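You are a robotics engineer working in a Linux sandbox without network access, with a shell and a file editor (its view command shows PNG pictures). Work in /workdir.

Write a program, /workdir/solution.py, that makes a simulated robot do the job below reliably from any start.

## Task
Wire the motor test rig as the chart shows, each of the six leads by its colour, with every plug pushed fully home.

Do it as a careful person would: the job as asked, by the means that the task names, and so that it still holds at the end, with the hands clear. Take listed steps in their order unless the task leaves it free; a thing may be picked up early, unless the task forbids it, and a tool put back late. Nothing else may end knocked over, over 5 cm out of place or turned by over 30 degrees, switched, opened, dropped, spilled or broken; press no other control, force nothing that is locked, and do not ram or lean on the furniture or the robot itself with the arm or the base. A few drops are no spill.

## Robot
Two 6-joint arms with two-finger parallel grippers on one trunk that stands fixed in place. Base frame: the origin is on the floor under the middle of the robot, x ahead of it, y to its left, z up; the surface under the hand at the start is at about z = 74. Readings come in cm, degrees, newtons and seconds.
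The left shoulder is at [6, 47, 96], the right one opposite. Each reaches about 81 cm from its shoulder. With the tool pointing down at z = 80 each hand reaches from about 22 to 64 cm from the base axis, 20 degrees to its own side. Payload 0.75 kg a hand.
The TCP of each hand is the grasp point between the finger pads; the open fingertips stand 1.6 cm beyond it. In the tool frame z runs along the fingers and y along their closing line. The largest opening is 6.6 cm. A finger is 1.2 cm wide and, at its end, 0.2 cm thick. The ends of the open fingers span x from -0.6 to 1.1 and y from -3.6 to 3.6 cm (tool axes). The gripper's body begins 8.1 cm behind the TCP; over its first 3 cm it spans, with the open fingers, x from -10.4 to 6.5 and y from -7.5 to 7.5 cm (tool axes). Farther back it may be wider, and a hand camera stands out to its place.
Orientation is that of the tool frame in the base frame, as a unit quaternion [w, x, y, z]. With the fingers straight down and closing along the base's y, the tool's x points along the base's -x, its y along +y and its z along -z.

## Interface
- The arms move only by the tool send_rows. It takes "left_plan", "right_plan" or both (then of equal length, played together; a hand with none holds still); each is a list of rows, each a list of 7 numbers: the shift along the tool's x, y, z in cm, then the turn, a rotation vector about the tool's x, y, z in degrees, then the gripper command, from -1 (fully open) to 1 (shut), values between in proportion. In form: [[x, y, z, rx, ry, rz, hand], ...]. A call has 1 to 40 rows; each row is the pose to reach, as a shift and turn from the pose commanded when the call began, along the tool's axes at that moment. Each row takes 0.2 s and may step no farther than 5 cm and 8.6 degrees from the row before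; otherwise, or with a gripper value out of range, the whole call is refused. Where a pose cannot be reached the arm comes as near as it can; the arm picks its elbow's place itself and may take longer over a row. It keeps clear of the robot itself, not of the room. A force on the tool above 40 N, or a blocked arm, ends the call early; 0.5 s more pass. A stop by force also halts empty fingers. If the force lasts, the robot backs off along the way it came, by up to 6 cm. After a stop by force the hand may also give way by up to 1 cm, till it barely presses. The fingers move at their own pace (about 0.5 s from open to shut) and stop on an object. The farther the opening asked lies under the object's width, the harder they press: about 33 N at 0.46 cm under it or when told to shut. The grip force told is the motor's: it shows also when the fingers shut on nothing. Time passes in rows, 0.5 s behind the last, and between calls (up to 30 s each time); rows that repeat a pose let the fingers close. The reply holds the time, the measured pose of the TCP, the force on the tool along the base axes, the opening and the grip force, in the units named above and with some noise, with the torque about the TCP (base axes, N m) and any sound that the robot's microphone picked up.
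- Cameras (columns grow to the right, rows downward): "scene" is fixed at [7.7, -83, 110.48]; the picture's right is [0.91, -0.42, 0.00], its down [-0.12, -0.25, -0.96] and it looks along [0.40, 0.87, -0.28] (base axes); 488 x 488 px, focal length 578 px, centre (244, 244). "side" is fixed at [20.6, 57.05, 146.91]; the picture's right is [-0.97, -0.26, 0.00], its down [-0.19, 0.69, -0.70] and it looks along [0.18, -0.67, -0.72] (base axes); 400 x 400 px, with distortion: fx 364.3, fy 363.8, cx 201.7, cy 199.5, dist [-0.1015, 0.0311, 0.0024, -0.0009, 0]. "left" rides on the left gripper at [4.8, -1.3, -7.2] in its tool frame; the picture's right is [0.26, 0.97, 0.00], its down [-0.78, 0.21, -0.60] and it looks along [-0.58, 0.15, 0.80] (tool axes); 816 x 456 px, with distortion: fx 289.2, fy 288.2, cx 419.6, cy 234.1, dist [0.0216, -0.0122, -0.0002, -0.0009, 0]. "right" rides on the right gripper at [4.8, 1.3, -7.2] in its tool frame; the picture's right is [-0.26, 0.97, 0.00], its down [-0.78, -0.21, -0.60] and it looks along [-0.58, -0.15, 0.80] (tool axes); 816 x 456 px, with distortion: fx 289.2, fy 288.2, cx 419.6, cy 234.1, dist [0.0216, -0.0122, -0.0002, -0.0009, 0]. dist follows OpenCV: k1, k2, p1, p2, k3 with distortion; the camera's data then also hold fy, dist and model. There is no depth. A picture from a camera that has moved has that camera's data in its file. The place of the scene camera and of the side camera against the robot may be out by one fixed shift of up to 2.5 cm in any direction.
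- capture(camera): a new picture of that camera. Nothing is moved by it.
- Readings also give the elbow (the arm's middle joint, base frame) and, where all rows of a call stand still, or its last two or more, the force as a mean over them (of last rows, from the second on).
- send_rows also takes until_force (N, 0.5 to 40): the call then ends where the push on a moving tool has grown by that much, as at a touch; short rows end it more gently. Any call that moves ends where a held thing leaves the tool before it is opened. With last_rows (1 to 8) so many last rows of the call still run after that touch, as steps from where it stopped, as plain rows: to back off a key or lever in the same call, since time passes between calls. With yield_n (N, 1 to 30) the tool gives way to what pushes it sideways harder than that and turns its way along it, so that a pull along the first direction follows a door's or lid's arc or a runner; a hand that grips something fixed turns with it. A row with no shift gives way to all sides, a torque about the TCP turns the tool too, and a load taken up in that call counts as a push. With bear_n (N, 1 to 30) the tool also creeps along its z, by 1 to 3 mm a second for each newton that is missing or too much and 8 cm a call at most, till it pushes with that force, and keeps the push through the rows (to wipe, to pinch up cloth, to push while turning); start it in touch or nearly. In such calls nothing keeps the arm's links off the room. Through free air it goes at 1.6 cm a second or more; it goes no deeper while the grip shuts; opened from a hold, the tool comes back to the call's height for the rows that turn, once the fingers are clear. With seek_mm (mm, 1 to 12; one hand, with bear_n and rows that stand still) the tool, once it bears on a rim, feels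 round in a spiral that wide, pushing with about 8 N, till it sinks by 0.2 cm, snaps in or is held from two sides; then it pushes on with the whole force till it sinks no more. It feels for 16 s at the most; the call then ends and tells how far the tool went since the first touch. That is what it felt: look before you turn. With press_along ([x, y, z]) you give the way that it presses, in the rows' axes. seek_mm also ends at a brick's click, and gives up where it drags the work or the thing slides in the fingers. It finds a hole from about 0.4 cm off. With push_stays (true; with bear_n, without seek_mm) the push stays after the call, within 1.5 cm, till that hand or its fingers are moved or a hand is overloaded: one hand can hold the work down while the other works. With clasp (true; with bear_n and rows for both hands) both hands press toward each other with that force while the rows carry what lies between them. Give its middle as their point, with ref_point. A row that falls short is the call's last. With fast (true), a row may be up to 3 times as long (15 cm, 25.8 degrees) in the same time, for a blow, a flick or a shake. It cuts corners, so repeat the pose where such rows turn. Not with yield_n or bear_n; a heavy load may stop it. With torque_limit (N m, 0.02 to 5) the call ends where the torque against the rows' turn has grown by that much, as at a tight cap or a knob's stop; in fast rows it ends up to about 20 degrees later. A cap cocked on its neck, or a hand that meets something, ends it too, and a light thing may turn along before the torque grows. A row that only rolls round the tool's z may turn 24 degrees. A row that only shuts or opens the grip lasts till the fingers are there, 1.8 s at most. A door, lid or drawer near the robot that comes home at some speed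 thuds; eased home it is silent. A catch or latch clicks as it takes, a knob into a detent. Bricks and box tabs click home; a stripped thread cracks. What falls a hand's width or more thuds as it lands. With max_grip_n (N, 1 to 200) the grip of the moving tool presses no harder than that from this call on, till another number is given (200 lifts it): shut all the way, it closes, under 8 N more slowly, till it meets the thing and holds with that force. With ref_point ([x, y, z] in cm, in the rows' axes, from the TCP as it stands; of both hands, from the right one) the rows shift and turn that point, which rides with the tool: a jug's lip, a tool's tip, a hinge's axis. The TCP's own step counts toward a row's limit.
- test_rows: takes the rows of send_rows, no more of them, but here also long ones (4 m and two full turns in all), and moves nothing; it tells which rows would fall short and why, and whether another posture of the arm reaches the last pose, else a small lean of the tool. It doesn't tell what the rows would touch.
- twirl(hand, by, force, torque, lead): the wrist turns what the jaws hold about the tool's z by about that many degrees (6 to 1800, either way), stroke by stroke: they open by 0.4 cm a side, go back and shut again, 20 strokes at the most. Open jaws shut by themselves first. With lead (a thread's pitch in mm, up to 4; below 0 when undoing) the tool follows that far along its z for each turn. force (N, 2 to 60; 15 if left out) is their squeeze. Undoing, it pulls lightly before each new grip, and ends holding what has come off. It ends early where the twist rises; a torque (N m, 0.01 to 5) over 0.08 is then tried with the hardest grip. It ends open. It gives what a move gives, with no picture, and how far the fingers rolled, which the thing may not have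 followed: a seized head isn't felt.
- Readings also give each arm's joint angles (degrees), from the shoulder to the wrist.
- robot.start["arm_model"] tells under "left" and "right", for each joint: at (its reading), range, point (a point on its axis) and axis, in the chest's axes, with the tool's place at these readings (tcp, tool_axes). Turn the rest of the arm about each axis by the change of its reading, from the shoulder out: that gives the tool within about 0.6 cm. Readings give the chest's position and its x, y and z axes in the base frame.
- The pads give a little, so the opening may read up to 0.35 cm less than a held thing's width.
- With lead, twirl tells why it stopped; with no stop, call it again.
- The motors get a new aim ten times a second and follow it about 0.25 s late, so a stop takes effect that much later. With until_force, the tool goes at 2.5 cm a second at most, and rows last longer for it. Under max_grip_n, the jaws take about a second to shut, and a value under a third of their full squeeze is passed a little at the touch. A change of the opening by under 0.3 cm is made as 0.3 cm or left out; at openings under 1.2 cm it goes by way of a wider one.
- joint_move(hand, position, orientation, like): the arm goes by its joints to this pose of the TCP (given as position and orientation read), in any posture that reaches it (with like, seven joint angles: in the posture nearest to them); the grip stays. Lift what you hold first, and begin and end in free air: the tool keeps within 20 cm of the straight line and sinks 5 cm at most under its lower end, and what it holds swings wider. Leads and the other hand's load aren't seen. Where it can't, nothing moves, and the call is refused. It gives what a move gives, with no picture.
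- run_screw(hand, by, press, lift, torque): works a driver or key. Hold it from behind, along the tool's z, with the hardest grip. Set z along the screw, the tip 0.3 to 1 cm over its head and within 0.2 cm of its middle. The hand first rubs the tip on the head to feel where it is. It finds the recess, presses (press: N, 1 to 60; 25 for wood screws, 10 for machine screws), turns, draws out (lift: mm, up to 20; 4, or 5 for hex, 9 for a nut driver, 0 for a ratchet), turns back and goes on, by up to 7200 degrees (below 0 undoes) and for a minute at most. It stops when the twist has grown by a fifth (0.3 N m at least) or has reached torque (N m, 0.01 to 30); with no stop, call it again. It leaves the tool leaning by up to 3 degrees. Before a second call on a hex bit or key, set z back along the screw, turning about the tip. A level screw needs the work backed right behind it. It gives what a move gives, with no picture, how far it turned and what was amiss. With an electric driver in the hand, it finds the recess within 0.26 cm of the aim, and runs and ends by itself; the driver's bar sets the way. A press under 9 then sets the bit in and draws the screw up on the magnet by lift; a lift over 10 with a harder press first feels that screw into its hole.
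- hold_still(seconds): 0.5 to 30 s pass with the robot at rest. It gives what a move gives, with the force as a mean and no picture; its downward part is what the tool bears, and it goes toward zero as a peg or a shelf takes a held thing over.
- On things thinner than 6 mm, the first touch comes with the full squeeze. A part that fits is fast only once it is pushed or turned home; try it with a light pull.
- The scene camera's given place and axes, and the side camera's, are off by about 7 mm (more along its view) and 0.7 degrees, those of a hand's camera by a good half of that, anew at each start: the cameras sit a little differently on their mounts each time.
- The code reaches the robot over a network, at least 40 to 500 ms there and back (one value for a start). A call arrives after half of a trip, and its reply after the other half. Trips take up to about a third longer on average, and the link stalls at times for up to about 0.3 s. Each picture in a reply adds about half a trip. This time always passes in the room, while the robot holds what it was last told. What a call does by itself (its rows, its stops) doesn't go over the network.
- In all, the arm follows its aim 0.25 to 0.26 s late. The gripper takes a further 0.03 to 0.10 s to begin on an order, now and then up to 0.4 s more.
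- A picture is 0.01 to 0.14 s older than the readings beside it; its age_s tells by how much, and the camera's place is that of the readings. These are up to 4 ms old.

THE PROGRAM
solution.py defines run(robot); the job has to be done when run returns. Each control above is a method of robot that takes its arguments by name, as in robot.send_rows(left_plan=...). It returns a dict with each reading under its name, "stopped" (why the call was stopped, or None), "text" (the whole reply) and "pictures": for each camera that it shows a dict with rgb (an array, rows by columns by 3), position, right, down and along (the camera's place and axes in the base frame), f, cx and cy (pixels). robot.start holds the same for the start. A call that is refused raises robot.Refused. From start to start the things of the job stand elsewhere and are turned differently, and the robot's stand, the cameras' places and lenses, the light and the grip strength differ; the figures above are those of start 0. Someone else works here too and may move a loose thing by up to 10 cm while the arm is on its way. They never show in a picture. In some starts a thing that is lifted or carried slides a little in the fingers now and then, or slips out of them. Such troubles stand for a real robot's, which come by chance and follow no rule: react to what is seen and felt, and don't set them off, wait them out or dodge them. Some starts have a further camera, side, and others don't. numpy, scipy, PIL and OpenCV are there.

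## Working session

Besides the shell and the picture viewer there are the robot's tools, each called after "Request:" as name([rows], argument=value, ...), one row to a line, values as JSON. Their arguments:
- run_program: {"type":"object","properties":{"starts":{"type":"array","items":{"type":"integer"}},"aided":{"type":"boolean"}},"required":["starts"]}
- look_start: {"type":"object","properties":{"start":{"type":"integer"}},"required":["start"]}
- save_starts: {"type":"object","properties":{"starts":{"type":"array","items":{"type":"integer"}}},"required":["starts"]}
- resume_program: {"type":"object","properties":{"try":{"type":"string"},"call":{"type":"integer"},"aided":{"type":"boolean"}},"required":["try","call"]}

Start 0 reads:
time_s: 0.0
left_position: [27.79, 7.93, 106.11]
left_orientation: [-0.003, 0.002, 1.0, 0.007]
left_wrist_force: [0.4, -0.2, 0.2]
left_ft_torque: [0.01, 0.02, -0.01]
left_finger_gap: 6.6
left_gripper_force: 0.0
left_joint angles: [60.8, 18.8, 0.0, 64.3, 0.0, 97.8, 60.6]
left_elbow: [13.51, 33.58, 122.51]
right_position: [35.07, -22.61, 108.39]
right_orientation: [-0.006, -0.002, 1.0, -0.003]
right_wrist_force: [-0.9, 0.8, 0.5]
right_ft_torque: [-0.02, 0.01, -0.02]
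right_finger_gap: 6.6
right_gripper_force: 0.0
right_joint angles: [39.9, 4.6, 0.0, 79.8, 0.2, 96.4, 39.6]
right_elbow: [12.41, -41.7, 125.4]
chest position: [-0.0, 0.01, 95.99]
chest axes: [[1.0, 0.0, 0.0], [0.0, 1.0, 0.0], [0.0, 0.0, 1.0]]
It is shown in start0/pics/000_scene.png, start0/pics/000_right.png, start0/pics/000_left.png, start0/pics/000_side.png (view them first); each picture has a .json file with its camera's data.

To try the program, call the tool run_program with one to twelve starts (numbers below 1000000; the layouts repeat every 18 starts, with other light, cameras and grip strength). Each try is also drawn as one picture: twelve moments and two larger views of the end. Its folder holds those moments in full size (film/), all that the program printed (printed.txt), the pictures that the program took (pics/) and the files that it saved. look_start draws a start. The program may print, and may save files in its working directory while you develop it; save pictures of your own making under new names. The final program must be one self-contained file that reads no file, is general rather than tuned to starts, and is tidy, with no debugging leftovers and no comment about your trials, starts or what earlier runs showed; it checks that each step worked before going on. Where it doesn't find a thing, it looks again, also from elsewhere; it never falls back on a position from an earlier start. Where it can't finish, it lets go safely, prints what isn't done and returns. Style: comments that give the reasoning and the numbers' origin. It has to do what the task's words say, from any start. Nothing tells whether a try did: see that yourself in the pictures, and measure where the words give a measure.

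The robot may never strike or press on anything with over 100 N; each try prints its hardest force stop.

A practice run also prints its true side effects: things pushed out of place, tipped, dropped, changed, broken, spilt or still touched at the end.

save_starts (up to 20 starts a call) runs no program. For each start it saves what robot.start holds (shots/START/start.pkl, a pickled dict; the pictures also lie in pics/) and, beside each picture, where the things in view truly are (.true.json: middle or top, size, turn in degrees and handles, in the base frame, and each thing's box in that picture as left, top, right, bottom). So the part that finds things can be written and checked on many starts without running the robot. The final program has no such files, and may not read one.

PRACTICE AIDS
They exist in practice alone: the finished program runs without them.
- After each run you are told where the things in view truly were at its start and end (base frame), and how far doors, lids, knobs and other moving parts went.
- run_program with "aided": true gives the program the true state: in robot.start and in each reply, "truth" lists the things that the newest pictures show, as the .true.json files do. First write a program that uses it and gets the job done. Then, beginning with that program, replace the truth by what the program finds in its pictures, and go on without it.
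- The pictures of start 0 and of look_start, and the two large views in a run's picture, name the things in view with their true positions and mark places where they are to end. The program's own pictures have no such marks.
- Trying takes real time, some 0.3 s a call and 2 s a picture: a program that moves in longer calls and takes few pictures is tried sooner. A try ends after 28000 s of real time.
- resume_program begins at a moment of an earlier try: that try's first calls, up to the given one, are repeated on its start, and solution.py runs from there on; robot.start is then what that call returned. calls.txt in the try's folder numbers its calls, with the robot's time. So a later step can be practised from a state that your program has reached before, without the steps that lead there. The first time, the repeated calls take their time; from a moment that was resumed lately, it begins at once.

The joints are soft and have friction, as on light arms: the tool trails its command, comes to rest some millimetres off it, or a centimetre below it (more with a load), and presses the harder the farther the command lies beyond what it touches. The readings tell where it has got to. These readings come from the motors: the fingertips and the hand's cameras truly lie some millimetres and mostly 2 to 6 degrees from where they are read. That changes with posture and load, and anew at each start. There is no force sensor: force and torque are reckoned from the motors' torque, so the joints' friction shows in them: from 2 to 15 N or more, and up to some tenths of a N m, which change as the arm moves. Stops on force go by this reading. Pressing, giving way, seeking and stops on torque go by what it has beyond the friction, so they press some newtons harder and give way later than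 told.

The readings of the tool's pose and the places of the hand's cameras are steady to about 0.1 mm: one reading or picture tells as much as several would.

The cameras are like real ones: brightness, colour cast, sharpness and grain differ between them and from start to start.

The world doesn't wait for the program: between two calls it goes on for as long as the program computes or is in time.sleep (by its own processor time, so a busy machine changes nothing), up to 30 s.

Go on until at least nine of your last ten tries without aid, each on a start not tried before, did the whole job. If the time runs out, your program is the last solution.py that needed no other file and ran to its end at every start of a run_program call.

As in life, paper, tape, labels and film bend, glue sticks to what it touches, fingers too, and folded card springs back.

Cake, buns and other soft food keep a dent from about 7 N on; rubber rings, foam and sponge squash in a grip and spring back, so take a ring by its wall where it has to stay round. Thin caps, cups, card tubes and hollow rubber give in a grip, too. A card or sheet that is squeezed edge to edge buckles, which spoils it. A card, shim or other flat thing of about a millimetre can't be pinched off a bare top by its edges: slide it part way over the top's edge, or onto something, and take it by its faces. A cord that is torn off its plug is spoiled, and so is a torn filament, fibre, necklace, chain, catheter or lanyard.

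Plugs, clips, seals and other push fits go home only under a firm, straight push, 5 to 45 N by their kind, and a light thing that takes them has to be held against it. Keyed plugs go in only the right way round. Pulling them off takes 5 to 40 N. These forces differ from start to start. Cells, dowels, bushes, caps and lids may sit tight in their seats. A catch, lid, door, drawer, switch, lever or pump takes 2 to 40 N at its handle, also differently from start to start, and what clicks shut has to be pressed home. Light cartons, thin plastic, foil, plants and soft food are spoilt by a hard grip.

```bash
cd /workdir; ls -laR . | head -50; nproc; free -g; python3 -c "import cv2, scipy, numpy; print(cv2.__version__, scipy.__version__, numpy.__version__)"; pip list 2>/dev/null
```

```text
.:
total 16
drwxr-xr-x  4 agent agent 4096 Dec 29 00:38 .
drwxr-xr-x 22 root  root  4096 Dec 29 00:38 ..
drwxr-xr-x  2 agent agent 4096 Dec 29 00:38 pics
drwxr-xr-x  3 agent agent 4096 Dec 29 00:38 start0

./pics:
total 8
drwxr-xr-x 2 agent agent 4096 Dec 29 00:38 .
drwxr-xr-x 4 agent agent 4096 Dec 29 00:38 ..

./start0:
total 12
drwxr-xr-x 3 agent agent 4096 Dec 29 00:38 .
drwxr-xr-x 4 agent agent 4096 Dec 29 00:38 ..
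drwxr-xr-x 2 agent agent 4096 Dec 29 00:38 pics

./start0/pics:
total 1684
drwxr-xr-x 2 agent agent   4096 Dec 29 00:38 .
drwxr-xr-x 3 agent agent   4096 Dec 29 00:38 ..
-rw-r--r-- 1 agent agent    273 Jan  1  1970 000_left.json
-rw-r--r-- 1 agent agent 582050 Jan  1  1970 000_left.png
-rw-r--r-- 1 agent agent    278 Jan  1  1970 000_right.json
-rw-r--r-- 1 agent agent 513950 Jan  1  1970 000_right.png
-rw-r--r-- 1 agent agent    193 Jan  1  1970 000_scene.json
-rw-r--r-- 1 agent agent 353730 Jan  1  1970 000_scene.png
-rw-r--r-- 1 agent agent    275 Jan  1  1970 000_side.json
-rw-r--r-- 1 agent agent 238426 Jan  1  1970 000_side.png
2
               total        used        free      shared  buff/cache   available
Mem:               3           0           3           0           0           3
Swap:              0           0           0
4.12.0 1.16.1 2.3.5
```

View /workdir/start0/pics/000_scene.png

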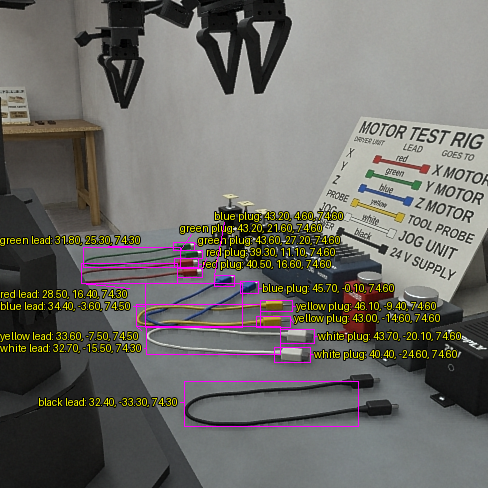

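View /workdir/start0/pics/000_right.png

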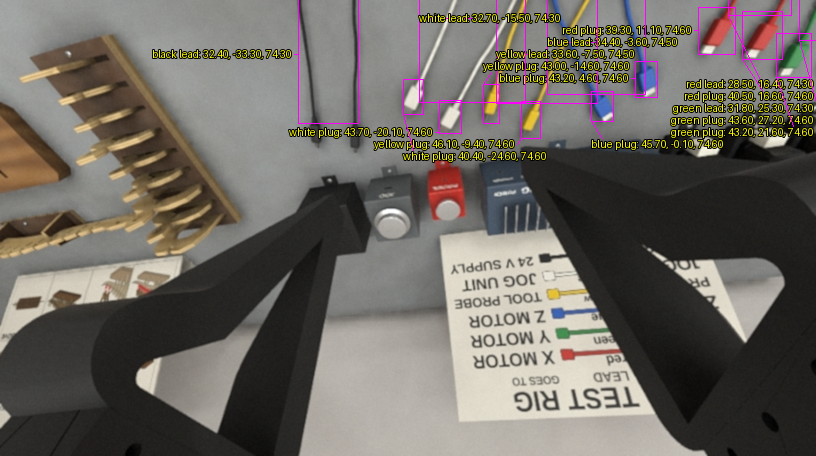

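View /workdir/start0/pics/000_left.png

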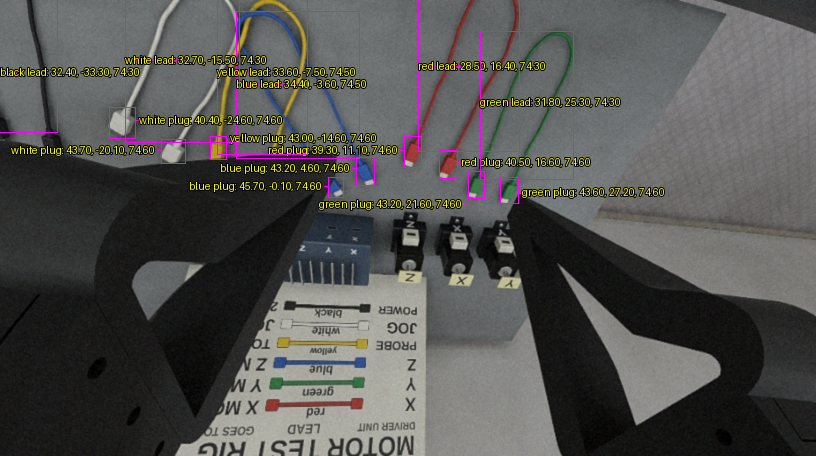

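View /workdir/start0/pics/000_side.png

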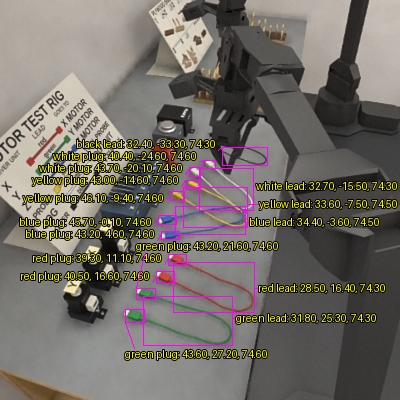

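Request:
save_starts(starts=[0,1,2,3,4,5,6,7,8,9,10,11,12,13,14,15,16,17])

```text
shots/0: start.pkl, pics/000_scene.true.json, pics/000_right.true.json, pics/000_left.true.json, pics/000_side.true.json
shots/1: start.pkl, pics/000_scene.true.json, pics/000_right.true.json, pics/000_left.true.json, pics/000_side.true.json
shots/2: start.pkl, pics/000_scene.true.json, pics/000_right.true.json, pics/000_left.true.json, pics/000_side.true.json
shots/3: start.pkl, pics/000_scene.true.json, pics/000_right.true.json, pics/000_left.true.json, pics/000_side.true.json
shots/4: start.pkl, pics/000_scene.true.json, pics/000_right.true.json, pics/000_left.true.json, pics/000_side.true.json
shots/5: start.pkl, pics/000_scene.true.json, pics/000_right.true.json, pics/000_left.true.json, pics/000_side.true.json
shots/6: start.pkl, pics/000_scene.true.json, pics/000_right.true.json, pics/000_left.true.json, pics/000_side.true.json
shots/7: start.pkl, pics/000_scene.true.json, pics/000_right.true.json, pics/000_left.true.json, pics/000_side.true.json
shots/8: start.pkl, pics/000_scene.true.json, pics/000_right.true.json, pics/000_left.true.json, pics/000_side.true.json
shots/9: start.pkl, pics/000_scene.true.json, pics/000_right.true.json, pics/000_left.true.json, pics/000_side.true.json
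shots/10: start.pkl, pics/000_scene.true.json, pics/000_right.true.json, pics/000_left.true.json, pics/000_side.true.json
shots/11: start.pkl, pics/000_scene.true.json, pics/000_right.true.json, pics/000_left.true.json, pics/000_side.true.json
shots/12: start.pkl, pics/000_scene.true.json, pics/000_right.true.json, pics/000_left.true.json, pics/000_side.true.json
shots/13: start.pkl, pics/000_scene.true.json, pics/000_right.true.json, pics/000_left.true.json, pics/000_side.true.json
shots/14: start.pkl, pics/000_scene.true.json, pics/000_right.true.json, pics/000_left.true.json, pics/000_side.true.json
shots/15: start.pkl, pics/000_scene.true.json, pics/000_right.true.json, pics/000_left.true.json, pics/000_side.true.json
shots/16: start.pkl, pics/000_scene.true.json, pics/000_right.true.json, pics/000_left.true.json, pics/000_side.true.json
shots/17: start.pkl, pics/000_scene.true.json, pics/000_right.true.json, pics/000_left.true.json, pics/000_side.true.json
```

```bash
cd /workdir; cat start0/pics/*.json; ls -R shots | head -40
```

```text
{"position": [23.07, 6.51, 113.38], "right": [-0.253, 0.9673, 0.016], "down": [0.7815, 0.1946, 0.5928], "along": [0.5703, 0.1624, -0.8052], "f": 289.2, "cx": 419.6, "cy": 234.1, "fy": 288.2, "dist": [0.0216, -0.0122, -0.0002, -0.0009, 0], "model": "radial", "age_s": 0.037}{"position": [30.37, -21.33, 115.62], "right": [0.2516, 0.9678, -0.0079], "down": [0.7841, -0.1991, 0.5877], "along": [0.5673, -0.1541, -0.809], "f": 289.2, "cx": 419.6, "cy": 234.1, "fy": 288.2, "dist": [0.0216, -0.0122, -0.0002, -0.0009, 0], "model": "radial", "age_s": 0.029}{"position": [7.7, -83.0, 110.48], "right": [0.9079, -0.4191, 0.0], "down": [-0.1157, -0.2506, -0.9611], "along": [0.4028, 0.8727, -0.276], "f": 577.7, "cx": 244.0, "cy": 244.0, "age_s": 0.081}{"position":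 [20.6, 57.05, 146.91], "right": [-0.9657, -0.2596, 0.0], "down": [-0.1859, 0.6913, -0.6983], "along": [0.1813, -0.6743, -0.7158], "f": 364.3, "cx": 201.7, "cy": 199.5, "fy": 363.8, "dist": [-0.1015, 0.0311, 0.0024, -0.0009, 0], "model": "radial", "age_s": 0.064}shots:
0
1
10
11
12
13
14
15
16
17
2
3
4
5
6
7
8
9

shots/0:
pics
start.pkl

shots/0/pics:
000_left.json
000_left.png
000_left.true.json
000_right.json
000_right.png
000_right.true.json
000_scene.json
000_scene.png
000_scene.true.json
000_side.json
000_side.png
000_side.true.json

shots/1:
pics
```

```bash
cd /workdir; cat shots/0/pics/000_left.true.json; echo; python3 -c "
import pickle,pprint
d=pickle.load(open('shots/0/start.pkl','rb'))
for k,v in d.items():
    if k=='pictures':
        for c,p in v.items(): print(c,{a:(b if a!='rgb' else b.shape) for a,b in p.items()})
    else: print(k, ':', v)
"
```

```text
{"time_s": 0.0, "things": [{"name": "red lead", "centre": [28.5, 16.4, 74.3], "corners": [[21.5, 19.7, 74.2], [20.6, 15.9, 74.2], [37.3, 11.6, 74.6], [38.5, 17.1, 74.6]], "top_z": 74.6, "box": [418, -15, 519, 151]}, {"name": "red plug", "centre": [40.5, 16.6, 74.6], "size": [1.7, 1.2, 4.4], "yaw": -103.0, "tilt": 90, "foot_top_z": [74.0, 75.2], "box": [439, 150, 457, 178]}, {"name": "red plug", "centre": [39.3, 11.1, 74.6], "size": [1.7, 1.2, 4.4], "yaw": -103.0, "tilt": 90, "foot_top_z": [74.0, 75.2], "box": [404, 136, 421, 167]}, {"name": "green lead", "centre": [31.8, 25.3, 74.3], "corners": [[24.1, 27.8, 74.2], [23.7, 24.5, 74.2], [41.2, 21.8, 74.6], [41.6, 27.4, 74.6]], "top_z": 74.6, "box": [480, 31, 573, 179]}, {"name": "green plug", "centre": [43.6, 27.2, 74.6], "size": [1.7, 1.2, 4.4], "yaw": -94.0, "tilt": 90, "foot_top_z": [74.0, 75.2], "box": [500, 177, 518, 203]}, {"name": "green plug", "centre":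 [43.2, 21.6, 74.6], "size": [1.7, 1.2, 4.4], "yaw": -94.0, "tilt": 90, "foot_top_z": [74.0, 75.2], "box": [468, 171, 484, 198]}, {"name": "blue lead", "centre": [34.4, -3.6, 74.5], "corners": [[41.4, 3.7, 74.6], [26.7, -5.3, 74.7], [28.4, -9.2, 74.6], [44.1, -1.2, 74.6]], "top_z": 74.8, "box": [236, 11, 359, 158]}, {"name": "blue plug", "centre": [43.2, 4.6, 74.6], "size": [1.7, 1.2, 4.4], "yaw": -64.0, "tilt": 90, "foot_top_z": [74.0, 75.2], "box": [356, 157, 374, 185]}, {"name": "blue plug", "centre": [45.7, -0.1, 74.6], "size": [1.7, 1.2, 4.4], "yaw": -57.0, "tilt": 90, "foot_top_z": [74.0, 75.2], "box": [328, 177, 343, 197]}, {"name": "yellow lead", "centre": [33.6, -7.5, 74.5], "corners": [[27.7, -2.6, 74.6], [25.6, -6.0, 74.2], [40.8, -13.9, 74.6], [44.0, -8.5, 74.6]], "top_z": 74.9, "box": [217, -2, 307, 154]}, {"name": "yellow plug", "centre": [46.1, -9.4, 74.6], "size": [1.3, 1.3, 5.0], "yaw": -112.0, "tilt": 90, "foot_top_z": [74.0, 75.3]}, {"name": "yellow plug", "centre": [43.0, -14.6, 74.6], "size": [1.3, 1.3, 5.0], "yaw": -108.0, "tilt": 90, "foot_top_z": [74.0, 75.3], "box": [210, 136, 226, 159]}, {"name": "white lead", "centre": [32.7, -15.5, 74.3], "corners": [[27.4, -9.3, 74.2], [25.3, -11.9, 74.2], [38.8, -23.4, 74.6], [42.1, -18.9, 74.6]], "top_z": 74.6, "box": [125, -16, 239, 142]}, {"name": "white plug", "centre": [43.7, -20.1, 74.6], "size": [1.7, 1.2, 4.5], "yaw": -126.0, "tilt": 90, "foot_top_z": [74.0, 75.2], "box": [161, 139, 185, 163]}, {"name": "white plug", "centre": [40.4, -24.6, 74.6], "size": [1.7, 1.2, 4.5], "yaw": -126.0, "tilt": 90, "foot_top_z": [74.0, 75.2], "box": [109, 107, 135, 138]}, {"name": "black lead", "centre": [32.4, -33.3, 74.3], "corners": [[25.4, -29.2, 74.2], [24.3, -32.3, 74.2], [40.8, -38.8, 74.6], [42.5, -33.4, 74.6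]], "top_z": 74.6, "box": [-19, -10, 57, 132]}]}
stopped : None
text : time_s: 0.0
left_position: [27.79, 7.93, 106.11]
left_orientation: [-0.003, 0.002, 1.0, 0.007]
left_wrist_force: [0.4, -0.2, 0.2]
left_ft_torque: [0.01, 0.02, -0.01]
left_finger_gap: 6.6
left_gripper_force: 0.0
left_joint angles: [60.8, 18.8, 0.0, 64.3, 0.0, 97.8, 60.6]
left_elbow: [13.51, 33.58, 122.51]
right_position: [35.07, -22.61, 108.39]
right_orientation: [-0.006, -0.002, 1.0, -0.003]
right_wrist_force: [-0.9, 0.8, 0.5]
right_ft_torque: [-0.02, 0.01, -0.02]
right_finger_gap: 6.6
right_gripper_force: 0.0
right_joint angles: [39.9, 4.6, 0.0, 79.8, 0.2, 96.4, 39.6]
right_elbow: [12.41, -41.7, 125.4]
chest position: [-0.0, 0.01, 95.99]
chest axes: [[1.0, 0.0, 0.0], [0.0, 1.0, 0.0], [0.0, 0.0, 1.0]]
time_s : 0.0
left_position : [27.79, 7.93, 106.11]
left_orientation : [-0.003, 0.002, 1.0, 0.007]
left_wrist_force : [0.4, -0.2, 0.2]
left_ft_torque : [0.01, 0.02, -0.01]
left_finger_gap : 6.6
left_gripper_force : 0.0
left_joint angles : [60.8, 18.8, 0.0, 64.3, 0.0, 97.8, 60.6]
left_elbow : [13.51, 33.58, 122.51]
right_position : [35.07, -22.61, 108.39]
right_orientation : [-0.006, -0.002, 1.0, -0.003]
right_wrist_force : [-0.9, 0.8, 0.5]
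right_ft_torque : [-0.02, 0.01, -0.02]
right_finger_gap : 6.6
right_gripper_force : 0.0
right_joint angles : [39.9, 4.6, 0.0, 79.8, 0.2, 96.4, 39.6]
right_elbow : [12.41, -41.7, 125.4]
chest position : [-0.0, 0.01, 95.99]
chest axes : [[1.0, 0.0, 0.0], [0.0, 1.0, 0.0], [0.0, 0.0, 1.0]]
scene {'position': array([  7.7 , -83.  , 110.48]), 'right': array([ 0.9079, -0.4191,  0.    ]), 'down': array([-0.1157, -0.2506, -0.9611]), 'along': array([ 0.4028,  0.8727, -0.276 ]), 'f': 577.7, 'cx': 244.0, 'cy': 244.0, 'age_s': 0.081, 'rgb': (488, 488, 3)}
right {'position': array([ 30.37, -21.33, 115.62]), 'right': array([ 0.2516,  0.9678, -0.0079]), 'down': array([ 0.7841, -0.1991,  0.5877]), 'along': array([ 0.5673, -0.1541, -0.809 ]), 'f': 289.2, 'cx': 419.6, 'cy': 234.1, 'fy': 288.2, 'dist': array([ 0.0216, -0.0122, -0.0002, -0.0009,  0.    ]), 'model': 'radial', 'age_s': 0.029, 'rgb': (456, 816, 3)}
left {'position': array([ 23.07,   6.51, 113.38]), 'right': array([-0.253 ,  0.9673,  0.016 ]), 'down': array([0.7815, 0.1946, 0.5928]), 'along': array([ 0.5703,  0.1624, -0.8052]), 'f': 289.2, 'cx': 419.6, 'cy': 234.1, 'fy': 288.2, 'dist': array([ 0.0216, -0.0122, -0.0002, -0.0009,  0.    ]), 'model': 'radial', 'age_s': 0.037, 'rgb': (456, 816, 3)}
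side {'position': array([ 20.6 ,  57.05, 146.91]), 'right': array([-0.9657, -0.2596,  0.    ]), 'down': array([-0.1859,  0.6913, -0.6983]), 'along': array([ 0.1813, -0.6743, -0.7158]), 'f': 364.3, 'cx': 201.7, 'cy': 199.5, 'fy': 363.8, 'dist': array([-0.1015,  0.0311,  0.0024, -0.0009,  0.    ]), 'model': 'radial', 'age_s': 0.064, 'rgb': (400, 400, 3)}
arm_model : {'left': {'at': [60.85, 18.79, 0.01, 64.32, 0.0, 97.84, 60.59], 'range': [[-175.0, 175.0], [-104.0, 70.0], [0.0, 0.0], [2.0, 178.0], [-175.0, 175.0], [-105.0, 126.0], [-175.0, 175.0]], 'point': [[6.0, 47.0, -4.8], [6.0, 47.0, 0.0], [6.0, 47.0, 0.0], [13.45, 33.64, 26.48], [23.12, 16.3, 28.88], [27.96, 7.63, 30.08], [27.88, 7.78, 19.61]], 'axis': [[0.0, 0.0, -1.0], [0.8733, 0.4871, 0.0], [0.0, 0.0, 0.0], [0.8733, 0.4871, 0.0], [-0.4836, 0.867, -0.1199], [0.8733, 0.4871, 0.0], [0.0081, -0.0145, 0.9999]], 'slides': [False, False, False, False, False, False, False], 'tcp': [27.81, 7.92, 10.11], 'tool_axes': [[-1.0, 0.0036, 0.0074], [0.0037, 0.9999, 0.0144], [-0.0073, 0.0145, -0.9999]]}, 'right': {'at': [39.86, 4.61, 0.0, 79.77, 0.24, 96.35, 39.61], 'range': [[-175.0, 175.0], [-104.0, 70.0], [0.0, 0.0], [2.0, 178.0], [-175.0, 175.0], [-105.0, 126.0], [-175.0, 175.0]], 'point': [[6.0, -47.0, -4.81], [6.0, -47.0, 0.0], [6.0, -47.0, 0.0], [12.41, -41.65, 29.42], [27.68, -28.89, 31.39], [35.32, -22.52, 32.37], [35.19, -22.57, 21.89]], 'axis': [[0.0, 0.0, 1.0], [-0.6409, 0.7676, 0.0], [0.0, 0.0, 0.0], [-0.6409, 0.7676, 0.0], [0.7639, 0.6378, 0.098], [-0.6412, 0.7673, 0.0041], [-0.0124, -0.005, -0.9999]], 'slides': [False, False, False, False, False, False, False], 'tcp': [35.08, -22.62, 12.39], 'tool_axes': [[-0.9999, -0.004, 0.0116], [-0.004, 1.0, -0.0049], [-0.0116, -0.005, -0.9999]]}}
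```

View /workdir/shots/0/pics/000_left.png

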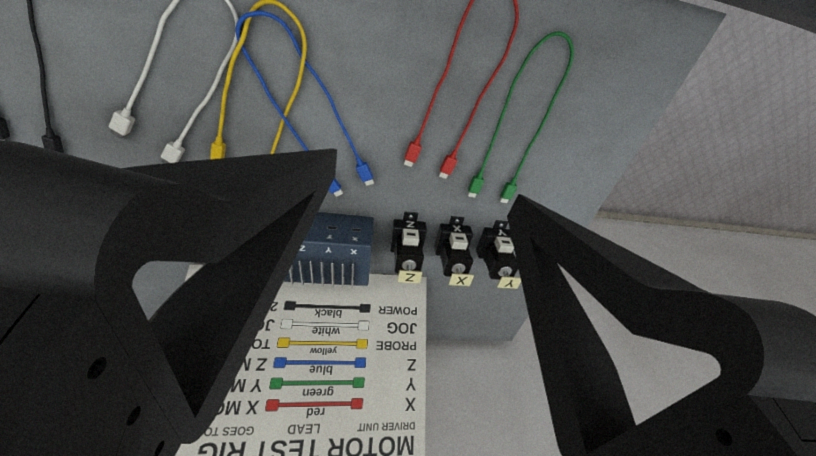

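Request:
look_start(start=1)

```text
time_s: 0.0
left_position: [33.53, 10.96, 98.61]
left_orientation: [-0.004, 0.003, 1.0, 0.006]
left_wrist_force: [-0.3, 0.2, 0.2]
left_ft_torque: [0.05, 0.01, -0.02]
left_finger_gap: 6.59
left_gripper_force: 0.0
left_joint angles: [52.6, 20.1, 0.0, 76.7, 0.0, 84.1, 52.3]
left_elbow: [15.59, 34.41, 122.1]
right_position: [34.4, -23.6, 107.4]
right_orientation: [-0.006, -0.002, 1.0, -0.003]
right_wrist_force: [-0.5, -0.2, -0.6]
right_ft_torque: [-0.01, -0.02, 0.02]
right_finger_gap: 6.59
right_gripper_force: 0.1
right_joint angles: [39.4, 2.2, 0.0, 84.6, 0.1, 93.9, 39.2]
right_elbow: [11.47, -42.51, 125.7]
chest position: [0.01, 0.0, 95.98]
chest axes: [[1.0, 0.0, 0.0], [0.0, 1.0, 0.0], [0.0, 0.0, 1.0]]
pictures: runs/002_start1/pics/000_scene.png, runs/002_start1/pics/000_right.png, runs/002_start1/pics/000_left.png, runs/002_start1/pics/000_side.png
```

```bash
cd /workdir; mkdir -p v; cat > mont.py <<'EOF'
import sys, cv2, numpy as np
def mont(paths, out, cols, scale=1.0, labels=None, crop=None):
    ims=[]
    for i,p in enumerate(paths):
        im=cv2.imread(p) if isinstance(p,str) else p
        if im is None: im=np.zeros_like(ims[0]) if ims else np.zeros((100,100,3),np.uint8); ims.append(im); continue
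        if crop: im=im[crop[1]:crop[3],crop[0]:crop[2]]
        if scale!=1: im=cv2.resize(im,None,fx=scale,fy=scale,interpolation=cv2.INTER_CUBIC if scale>1 else cv2.INTER_AREA)
        im=im.copy()
        if labels: cv2.putText(im,str(labels[i]),(4,16),cv2.FONT_HERSHEY_SIMPLEX,0.55,(0,255,255),1,cv2.LINE_AA)
        ims.append(im)
    h=max(i.shape[0] for i in ims); w=max(i.shape[1] for i in ims)
    rows=(len(ims)+cols-1)//cols
    M=np.zeros((rows*h,cols*w,3),np.uint8)
    for k,im in enumerate(ims):
        r,c=divmod(k,cols); M[r*h:r*h+im.shape[0],c*w:c*w+im.shape[1]]=im
    cv2.imwrite(out,M)
EOF
python3 -c "
from mont import *
mont([f'shots/{i}/pics/000_scene.png' for i in range(0,9)],'v/a.png',3,1.0,list(range(9)))
mont([f'shots/{i}/pics/000_scene.png' for i in range(9,18)],'v/b.png',3,1.0,list(range(9,18)))
"
```

```text
(no output)
```

View /workdir/v/a.png

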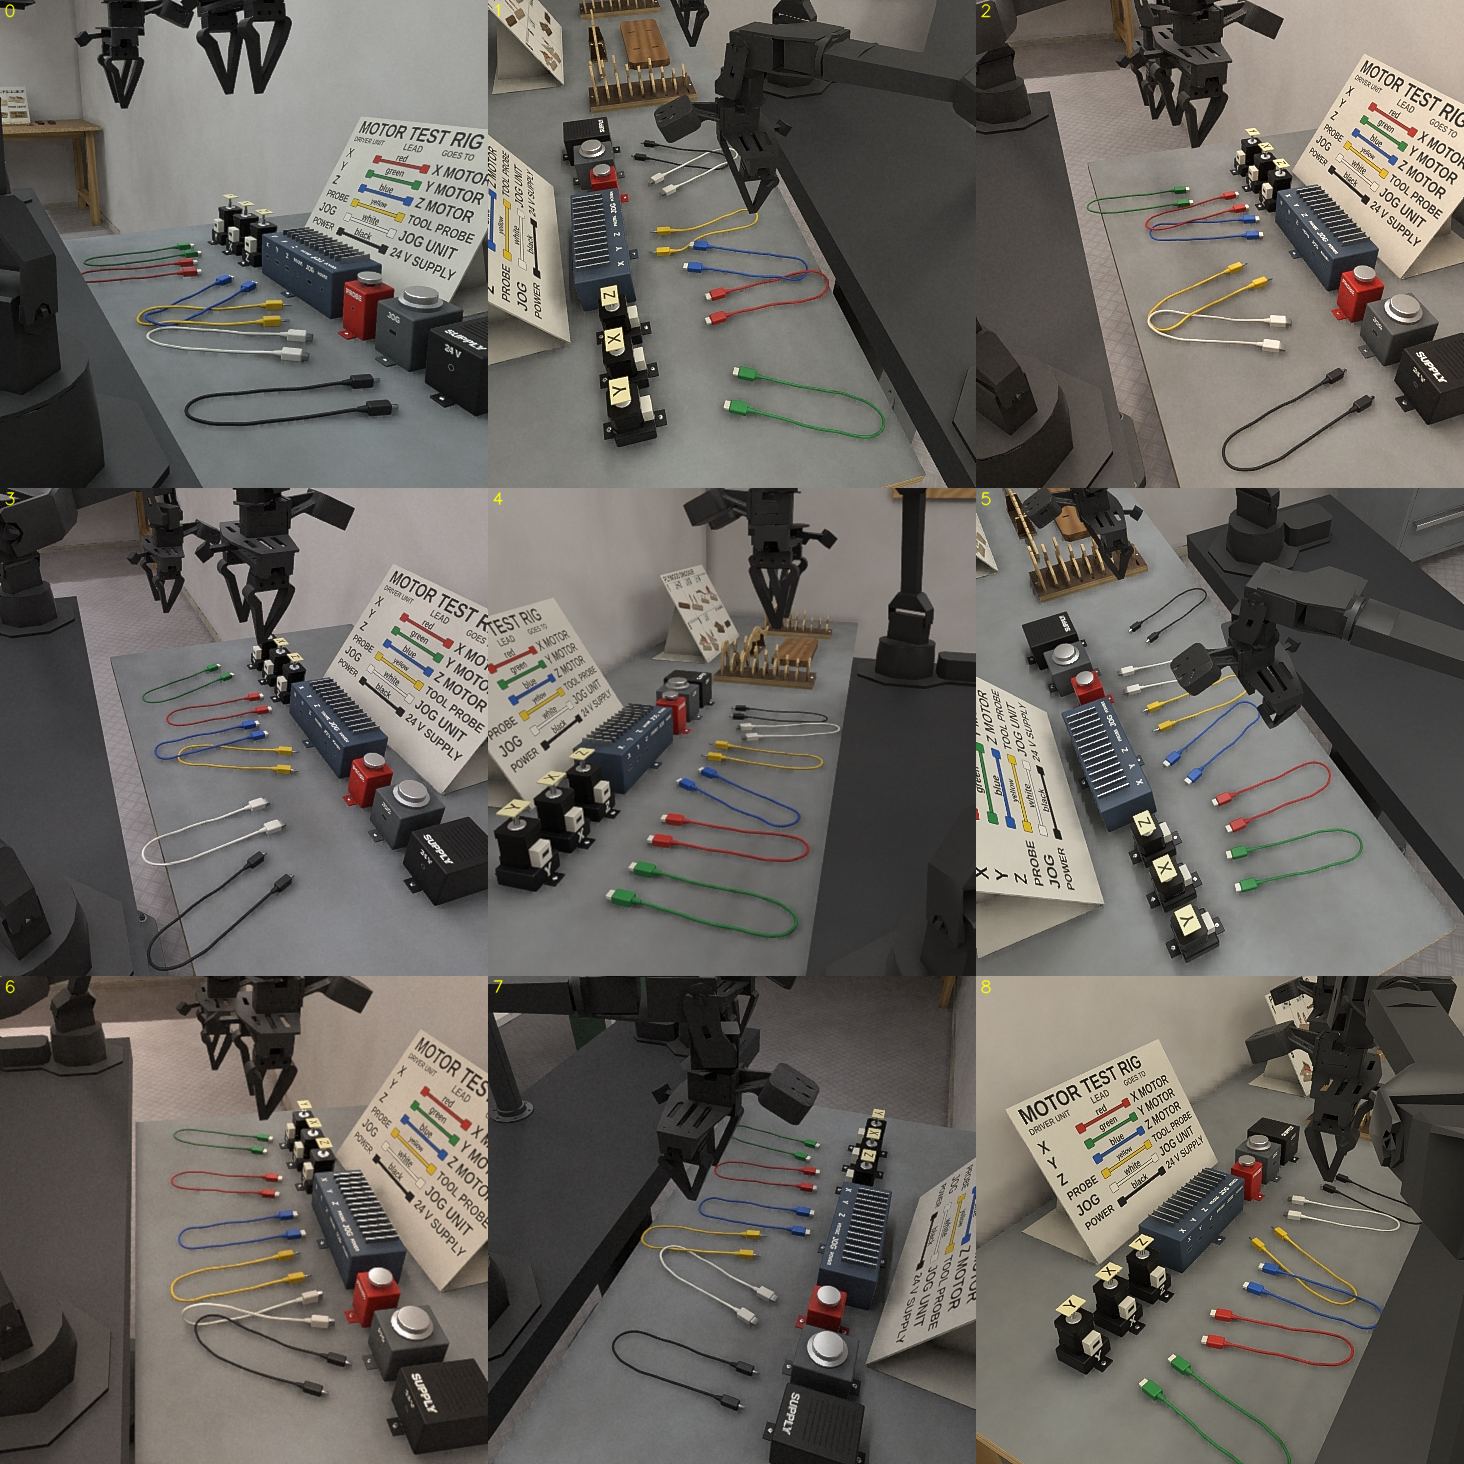

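View /workdir/v/b.png

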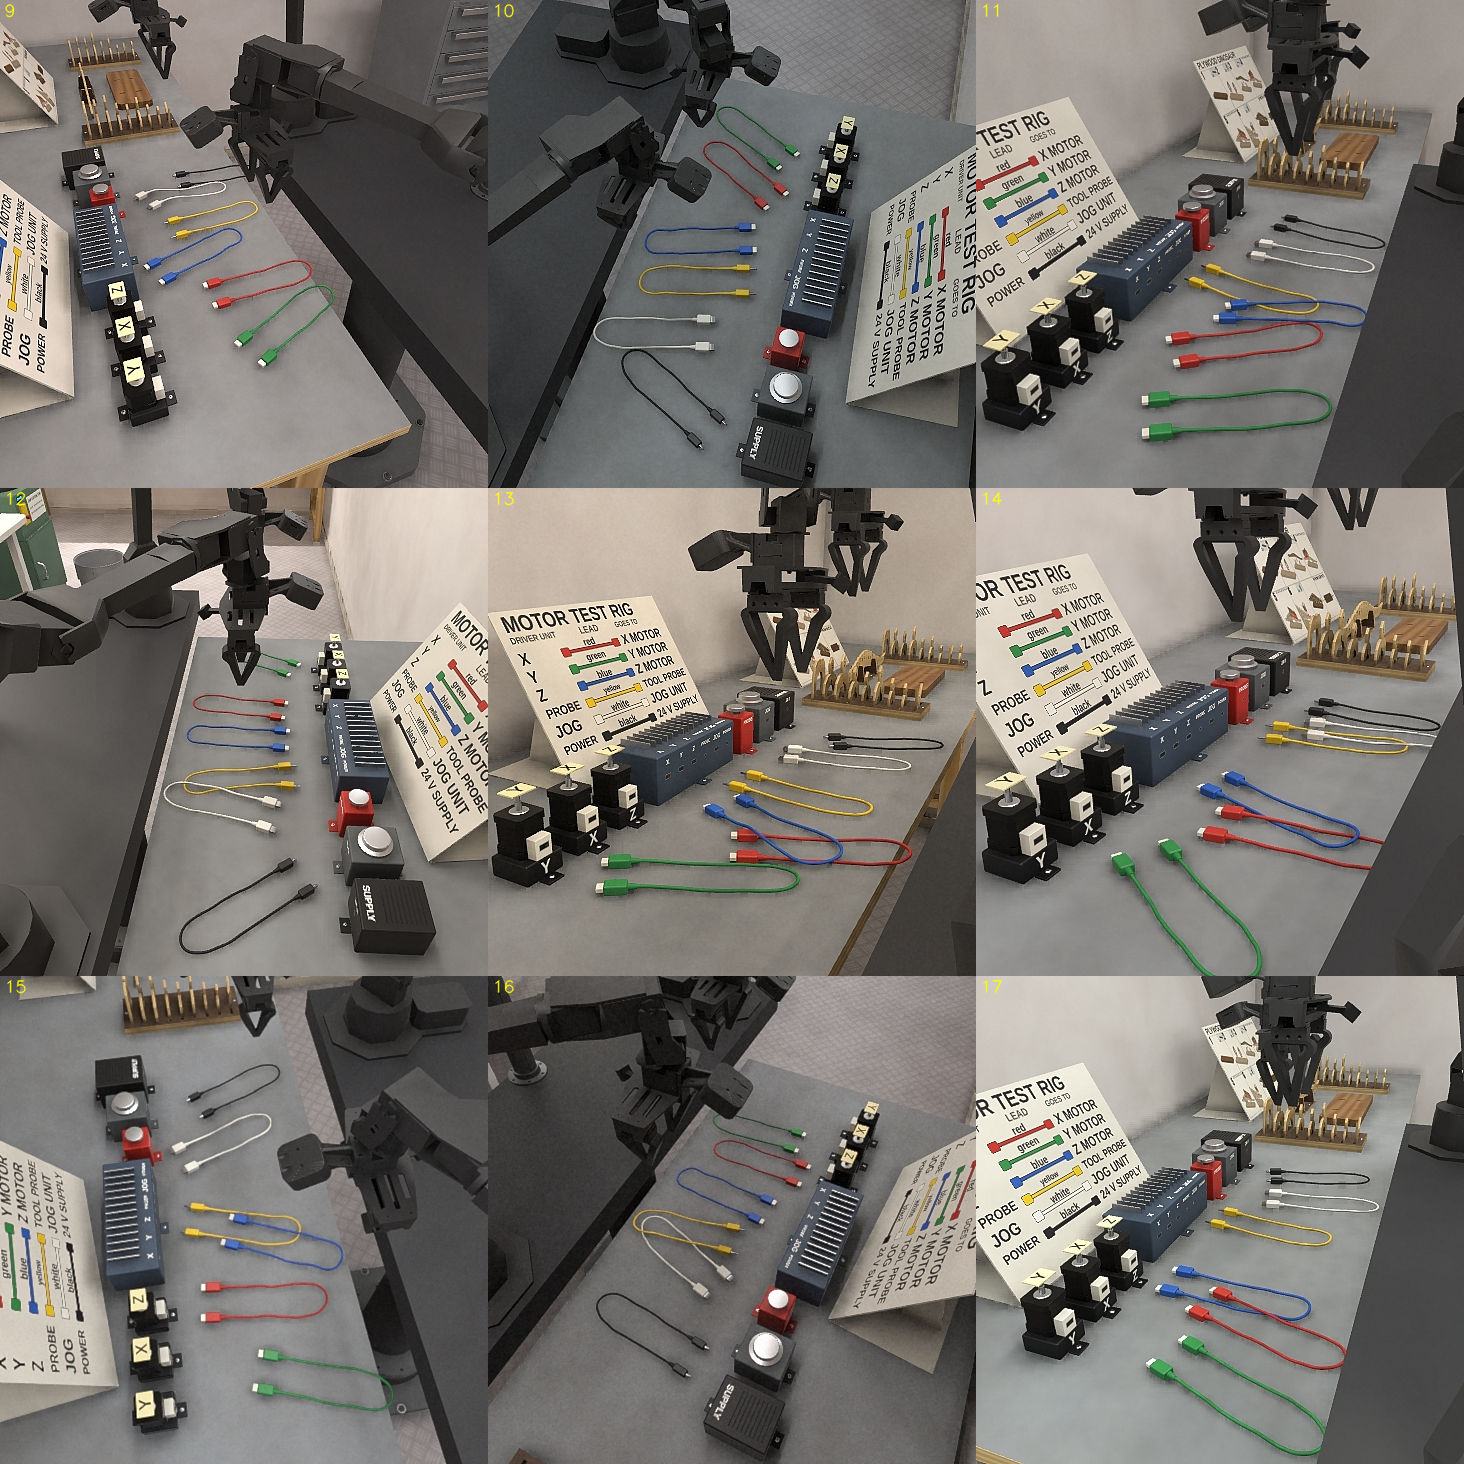

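```bash
cd /workdir; python3 -c "
import json,glob,pickle
for s in range(18):
    th={}
    for f in glob.glob(f'shots/{s}/pics/*.true.json'):
        for t in json.load(open(f))['things']:
            th[(t['name'],tuple(t.get('centre',[])))]=t
    d=pickle.load(open(f'shots/{s}/start.pkl','rb'))
    print(s,list(d['pictures']),d['left_position'],d['right_position'],d['chest position'],d['arm_model']['left']['point'][1],d['arm_model']['right']['point'][1], d['pictures']['left']['f'],d['pictures']['left']['rgb'].shape)
    print('   ',' | '.join(f\"{k[0][:2]} {k[1][0]},{k[1][1]},{k[1][2]} {t.get('yaw')}\" for k,t in sorted(th.items()) if 'lead' not in k[0]))
    if s==1:
        print(set(k[0] for k in th))
"

```

```text
0 ['scene', 'right', 'left', 'side'] [27.79, 7.93, 106.11] [35.07, -22.61, 108.39] [-0.0, 0.01, 95.99] [6.0, 47.0, 0.0] [6.0, -47.0, 0.0] 289.2 (456, 816, 3)
    bl 43.2,4.6,74.6 -64.0 | bl 45.7,-0.1,74.6 -57.0 | gr 43.2,21.6,74.6 -94.0 | gr 43.6,27.2,74.6 -94.0 | re 39.3,11.1,74.6 -103.0 | re 40.5,16.6,74.6 -103.0 | wh 40.4,-24.6,74.6 -126.0 | wh 43.7,-20.1,74.6 -126.0 | ye 43.0,-14.6,74.6 -108.0 | ye 46.1,-9.4,74.6 -112.0
1 ['scene', 'right', 'left', 'side'] [33.53, 10.96, 98.61] [34.4, -23.6, 107.4] [0.01, 0.0, 95.98] [6.0, 47.0, 0.0] [6.0, -47.0, 0.0] 289.2 (456, 816, 3)
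    bl 38.0,-3.6,74.6 -113.0 | bl 40.2,1.6,74.6 -112.0 | gr 36.9,25.1,74.6 -118.0 | gr 39.5,30.0,74.6 -118.0 | re 37.6,8.8,74.6 -85.0 | re 38.7,13.7,74.6 -84.0 | wh 41.1,-21.7,74.6 -65.0 | wh 43.0,-26.4,74.6 -62.0 | ye 44.5,-9.3,74.6 -99.0 | ye 45.4,-3.8,74.6 -99.0
{'black lead', 'red lead', 'white lead', 'green plug', 'blue plug', 'red plug', 'blue lead', 'yellow lead', 'yellow plug', 'green lead', 'white plug'}
2 ['scene', 'right', 'left', 'side'] [34.74, 5.63, 98.43] [32.65, -26.09, 108.42] [-0.01, 0.01, 96.0] [6.0, 47.0, 0.0] [6.0, -47.0, 0.0] 289.2 (456, 816, 3)
    bl 50.0,-7.2,74.6 -105.0 | bl 51.4,-1.8,74.6 -105.0 | gr 40.2,8.4,74.6 -98.0 | gr 40.9,13.9,74.6 -98.0 | re 50.7,8.2,74.6 -88.0 | re 50.9,2.7,74.6 -88.0 | wh 42.1,-35.2,74.6 -119.0 | wh 45.2,-30.7,74.6 -113.0 | ye 43.5,-15.8,74.6 -78.0 | ye 46.2,-21.0,74.6 -81.0
3 ['scene', 'right', 'left', 'side'] [33.29, 11.53, 98.61] [37.37, -27.25, 109.34] [0.01, 0.0, 95.97] [6.0, 47.0, 0.0] [6.0, -47.0, 0.0] 289.2 (456, 816, 3)
    bl 46.5,-0.8,74.6 -90.0 | bl 46.9,-4.9,74.6 -85.0 | gr 46.1,25.1,74.6 -71.0 | gr 47.9,19.8,74.6 -71.0 | re 51.0,3.5,74.6 -92.0 | re 51.2,9.1,74.6 -92.0 | wh 40.0,-23.4,74.6 -84.0 | wh 40.6,-29.0,74.6 -84.0 | ye 48.0,-16.5,74.6 -116.0 | ye 50.5,-11.5,74.6 -115.0
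4 ['scene', 'right', 'left', 'side'] [26.67, 11.08, 106.37] [31.88, -15.21, 105.43] [-0.0, 0.0, 96.0] [6.0, 47.0, 0.0] [6.0, -47.0, 0.0] 289.2 (456, 816, 3)
    bl 40.0,-3.8,74.6 -115.0 | bl 42.4,1.2,74.6 -115.0 | gr 40.1,24.2,74.6 -93.0 | gr 40.4,29.8,74.6 -93.0 | re 40.3,17.7,74.6 -88.0 | re 40.5,12.1,74.6 -88.0 | wh 36.1,-21.7,74.6 -64.0 | wh 38.5,-26.8,74.6 -64.0 | ye 41.1,-10.4,74.6 -89.0 | ye 41.3,-16.0,74.6 -89.0
5 ['scene', 'right', 'left', 'side'] [34.81, 5.24, 98.54] [43.04, -32.87, 101.07] [-0.01, 0.02, 96.01] [6.0, 47.0, 0.0] [6.0, -47.0, 0.0] 289.2 (456, 816, 3)
    bl 42.6,-2.2,74.6 -69.0 | bl 44.6,-7.4,74.6 -69.0 | gr 42.2,14.7,74.6 -102.0 | gr 43.4,20.2,74.6 -102.0 | re 40.0,4.6,74.6 -91.0 | re 40.1,10.2,74.6 -91.0 | wh 44.6,-32.4,74.6 -97.0 | wh 45.3,-26.8,74.6 -97.0 | ye 43.4,-15.0,74.6 -88.0 | ye 43.6,-20.6,74.6 -88.0
6 ['scene', 'right', 'left', 'side'] [35.12, 2.63, 100.68] [37.1, -30.98, 109.13] [-0.01, -0.01, 96.02] [6.0, 47.0, 0.0] [6.0, -47.0, 0.0] 289.2 (456, 816, 3)
    bl 45.8,-11.6,74.6 -88.0 | bl 46.0,-17.2,74.6 -88.0 | gr 44.5,11.8,74.6 -113.0 | gr 46.7,17.0,74.6 -113.0 | re 43.9,-4.3,74.6 -108.0 | re 45.6,1.0,74.6 -108.0 | wh 45.1,-32.8,74.8 -150.0 | wh 45.4,-37.8,74.8 -14.0 | ye 43.8,-22.5,74.6 -85.0 | ye 44.3,-28.0,74.6 -85.0
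7 ['scene', 'right', 'left', 'side'] [28.54, 3.95, 105.31] [37.96, -32.76, 105.07] [0.0, -0.01, 95.99] [6.0, 47.0, 0.0] [6.0, -47.0, 0.0] 289.2 (456, 816, 3)
    bl 45.1,-1.7,74.6 -86.0 | bl 45.4,-7.3,74.6 -86.0 | gr 40.5,16.2,74.6 -99.0 | gr 41.4,21.7,74.6 -99.0 | re 43.5,11.5,74.6 -84.0 | re 44.0,5.9,74.6 -84.0 | wh 42.0,-29.0,74.6 -109.0 | wh 43.7,-23.7,74.6 -106.0 | ye 37.9,-11.0,74.6 -77.0 | ye 38.3,-16.2,74.7 -77.0
8 ['scene', 'right', 'left', 'side'] [27.08, 10.27, 106.45] [38.9, -22.66, 104.03] [-0.02, 0.01, 96.0] [6.0, 47.0, 0.0] [6.0, -47.0, 0.0] 289.2 (456, 816, 3)
    bl 38.5,-2.0,74.6 -84.0 | bl 38.5,3.8,74.6 -87.0 | gr 40.7,23.3,74.6 -101.0 | gr 41.7,28.8,74.6 -101.0 | re 38.5,17.1,74.6 -73.0 | re 40.2,11.7,74.6 -73.0 | wh 41.4,-19.1,74.6 -75.0 | wh 42.8,-24.5,74.6 -75.0 | ye 41.5,-12.2,74.6 -114.0 | ye 43.7,-7.1,74.6 -114.0
9 ['scene', 'right', 'left', 'side'] [35.13, 1.54, 98.43] [42.12, -36.18, 105.71] [0.0, -0.01, 96.0] [6.0, 47.0, 0.0] [6.0, -47.0, 0.0] 289.2 (456, 816, 3)
    bl 50.0,-7.0,74.6 -70.0 | bl 51.9,-12.2,74.6 -70.0 | gr 38.5,17.0,74.6 -65.0 | gr 40.9,12.0,74.6 -65.0 | re 41.8,3.0,74.6 -88.0 | re 42.1,-2.6,74.6 -88.0 | wh 47.5,-32.5,74.6 -64.0 | wh 49.9,-37.5,74.6 -64.0 | ye 44.5,-19.3,74.6 -84.0 | ye 45.1,-24.9,74.6 -84.0
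10 ['scene', 'right', 'left', 'side'] [31.67, 15.67, 104.33] [27.74, -7.91, 105.74] [-0.01, -0.0, 96.0] [6.0, 47.0, 0.0] [6.0, -47.0, 0.0] 289.2 (456, 816, 3)
    bl 39.4,13.4,74.6 -73.0 | bl 41.0,8.1,74.6 -73.0 | gr 41.0,31.5,74.6 -121.0 | gr 43.9,36.2,74.6 -121.0 | re 41.0,20.3,74.6 -123.0 | re 44.1,25.0,74.6 -123.0 | wh 37.4,-8.9,74.6 -76.0 | wh 38.8,-14.4,74.6 -76.0 | ye 41.9,3.8,74.6 -76.0 | ye 43.2,-1.6,74.6 -76.0
11 ['scene', 'right', 'left', 'side'] [27.28, 9.57, 105.55] [31.01, -16.98, 105.1] [0.01, 0.0, 96.0] [6.0, 47.0, 0.0] [6.0, -47.0, 0.0] 289.2 (456, 816, 3)
    bl 37.9,-3.4,74.6 -61.0 | bl 38.1,0.9,74.6 -69.0 | gr 36.6,26.0,74.6 -61.0 | gr 39.3,21.1,74.6 -61.0 | re 39.1,12.8,74.6 -54.0 | re 42.4,8.3,74.6 -56.0 | wh 40.5,-21.0,74.6 -88.0 | wh 40.7,-26.6,74.6 -88.0 | ye 46.3,-13.0,74.6 -102.0 | ye 47.0,-7.4,74.6 -104.0
12 ['scene', 'right', 'left', 'side'] [32.29, 14.32, 105.02] [34.07, -8.92, 102.68] [-0.02, 0.0, 96.0] [6.0, 47.0, 0.0] [6.0, -47.0, 0.0] 289.2 (456, 816, 3)
    bl 41.0,2.8,74.6 -94.0 | bl 41.4,8.4,74.6 -94.0 | gr 42.4,31.3,74.6 -120.0 | gr 45.2,36.1,74.6 -120.0 | re 40.5,13.0,74.6 -99.0 | re 41.3,18.6,74.6 -99.0 | wh 38.2,-18.1,74.6 -110.0 | wh 39.2,-12.3,74.6 -107.0 | ye 42.4,-2.8,74.6 -83.0 | ye 42.9,-8.0,74.6 -93.0
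13 ['scene', 'right', 'left', 'side'] [34.51, 6.84, 98.52] [35.99, -21.11, 105.46] [0.0, -0.01, 96.02] [6.0, 47.0, 0.0] [6.0, -47.0, 0.0] 289.2 (456, 816, 3)
    bl 45.9,-5.4,74.6 -113.0 | bl 48.1,-0.2,74.6 -113.0 | gr 47.7,22.0,74.6 -56.0 | gr 50.8,17.4,74.6 -56.0 | re 38.1,9.2,74.6 -63.0 | re 40.7,4.2,74.6 -63.0 | wh 47.1,-25.6,74.6 -75.0 | wh 48.6,-31.0,74.6 -75.0 | ye 49.4,-15.1,74.6 -92.0 | ye 49.6,-9.5,74.6 -92.0
14 ['scene', 'right', 'left', 'side'] [33.82, 10.05, 101.87] [33.96, -24.35, 107.93] [-0.0, 0.0, 95.98] [6.0, 47.0, 0.0] [6.0, -47.0, 0.0] 289.2 (456, 816, 3)
    bl 42.4,-4.9,74.6 -109.0 | bl 43.6,-0.2,74.6 -105.0 | gr 41.0,14.6,74.6 -123.0 | gr 44.0,19.2,74.6 -123.0 | re 38.0,9.4,74.6 -82.0 | re 38.5,3.8,74.6 -83.0 | wh 37.7,-25.0,74.6 -80.0 | wh 39.3,-30.5,74.6 -77.0 | ye 43.2,-20.4,74.6 -78.0 | ye 44.3,-26.0,74.6 -79.0
15 ['scene', 'right', 'left', 'side'] [27.67, 8.32, 105.32] [35.73, -29.37, 104.93] [-0.0, -0.0, 96.01] [6.0, 47.0, 0.0] [6.0, -47.0, 0.0] 289.2 (456, 816, 3)
    bl 41.1,-9.2,74.6 -115.0 | bl 43.4,-4.2,74.6 -115.0 | gr 40.0,17.3,74.6 -109.0 | gr 41.8,22.6,74.6 -109.0 | re 48.0,3.7,74.6 -97.0 | re 48.7,9.2,74.6 -97.0 | wh 49.0,-22.9,74.6 -68.0 | wh 51.1,-28.0,74.6 -68.0 | ye 49.2,-13.3,74.6 -107.0 | ye 50.8,-7.9,74.6 -107.0
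16 ['scene', 'right', 'left', 'side'] [28.55, 3.76, 106.32] [33.79, -24.57, 108.76] [0.0, 0.01, 95.98] [6.0, 47.0, 0.0] [6.0, -47.0, 0.0] 289.2 (456, 816, 3)
    bl 41.6,-8.6,74.6 -94.0 | bl 42.0,-3.0,74.6 -94.0 | gr 40.5,18.5,74.6 -87.0 | gr 40.8,12.9,74.6 -87.0 | re 45.0,4.0,74.6 -90.0 | re 45.0,9.6,74.6 -90.0 | wh 39.4,-28.1,74.6 -105.0 | wh 41.7,-22.8,74.6 -109.0 | ye 39.0,-12.7,74.6 -78.0 | ye 39.8,-18.3,74.7 -81.0
17 ['scene', 'right', 'left', 'side'] [28.51, 4.4, 104.91] [36.76, -19.66, 98.66] [0.0, 0.01, 96.0] [6.0, 47.0, 0.0] [6.0, -47.0, 0.0] 289.2 (456, 816, 3)
    bl 45.1,2.8,74.6 -90.0 | bl 45.1,8.4,74.6 -90.0 | gr 36.9,18.5,74.6 -109.0 | gr 38.7,23.8,74.6 -109.0 | re 37.4,6.6,74.6 -107.0 | re 38.9,12.0,74.6 -105.0 | wh 39.3,-25.9,74.6 -79.0 | wh 40.4,-31.4,74.6 -79.0 | ye 46.1,-19.7,74.6 -95.0 | ye 46.6,-14.1,74.6 -95.0
```

```bash
cd /workdir; python3 -c "
from mont import *
mont([f'shots/{i}/pics/000_scene.png' for i in (13,14)],'v/a.png',2,2.0,crop=(0,130,420,430))
"
```

```text
(no output)
```

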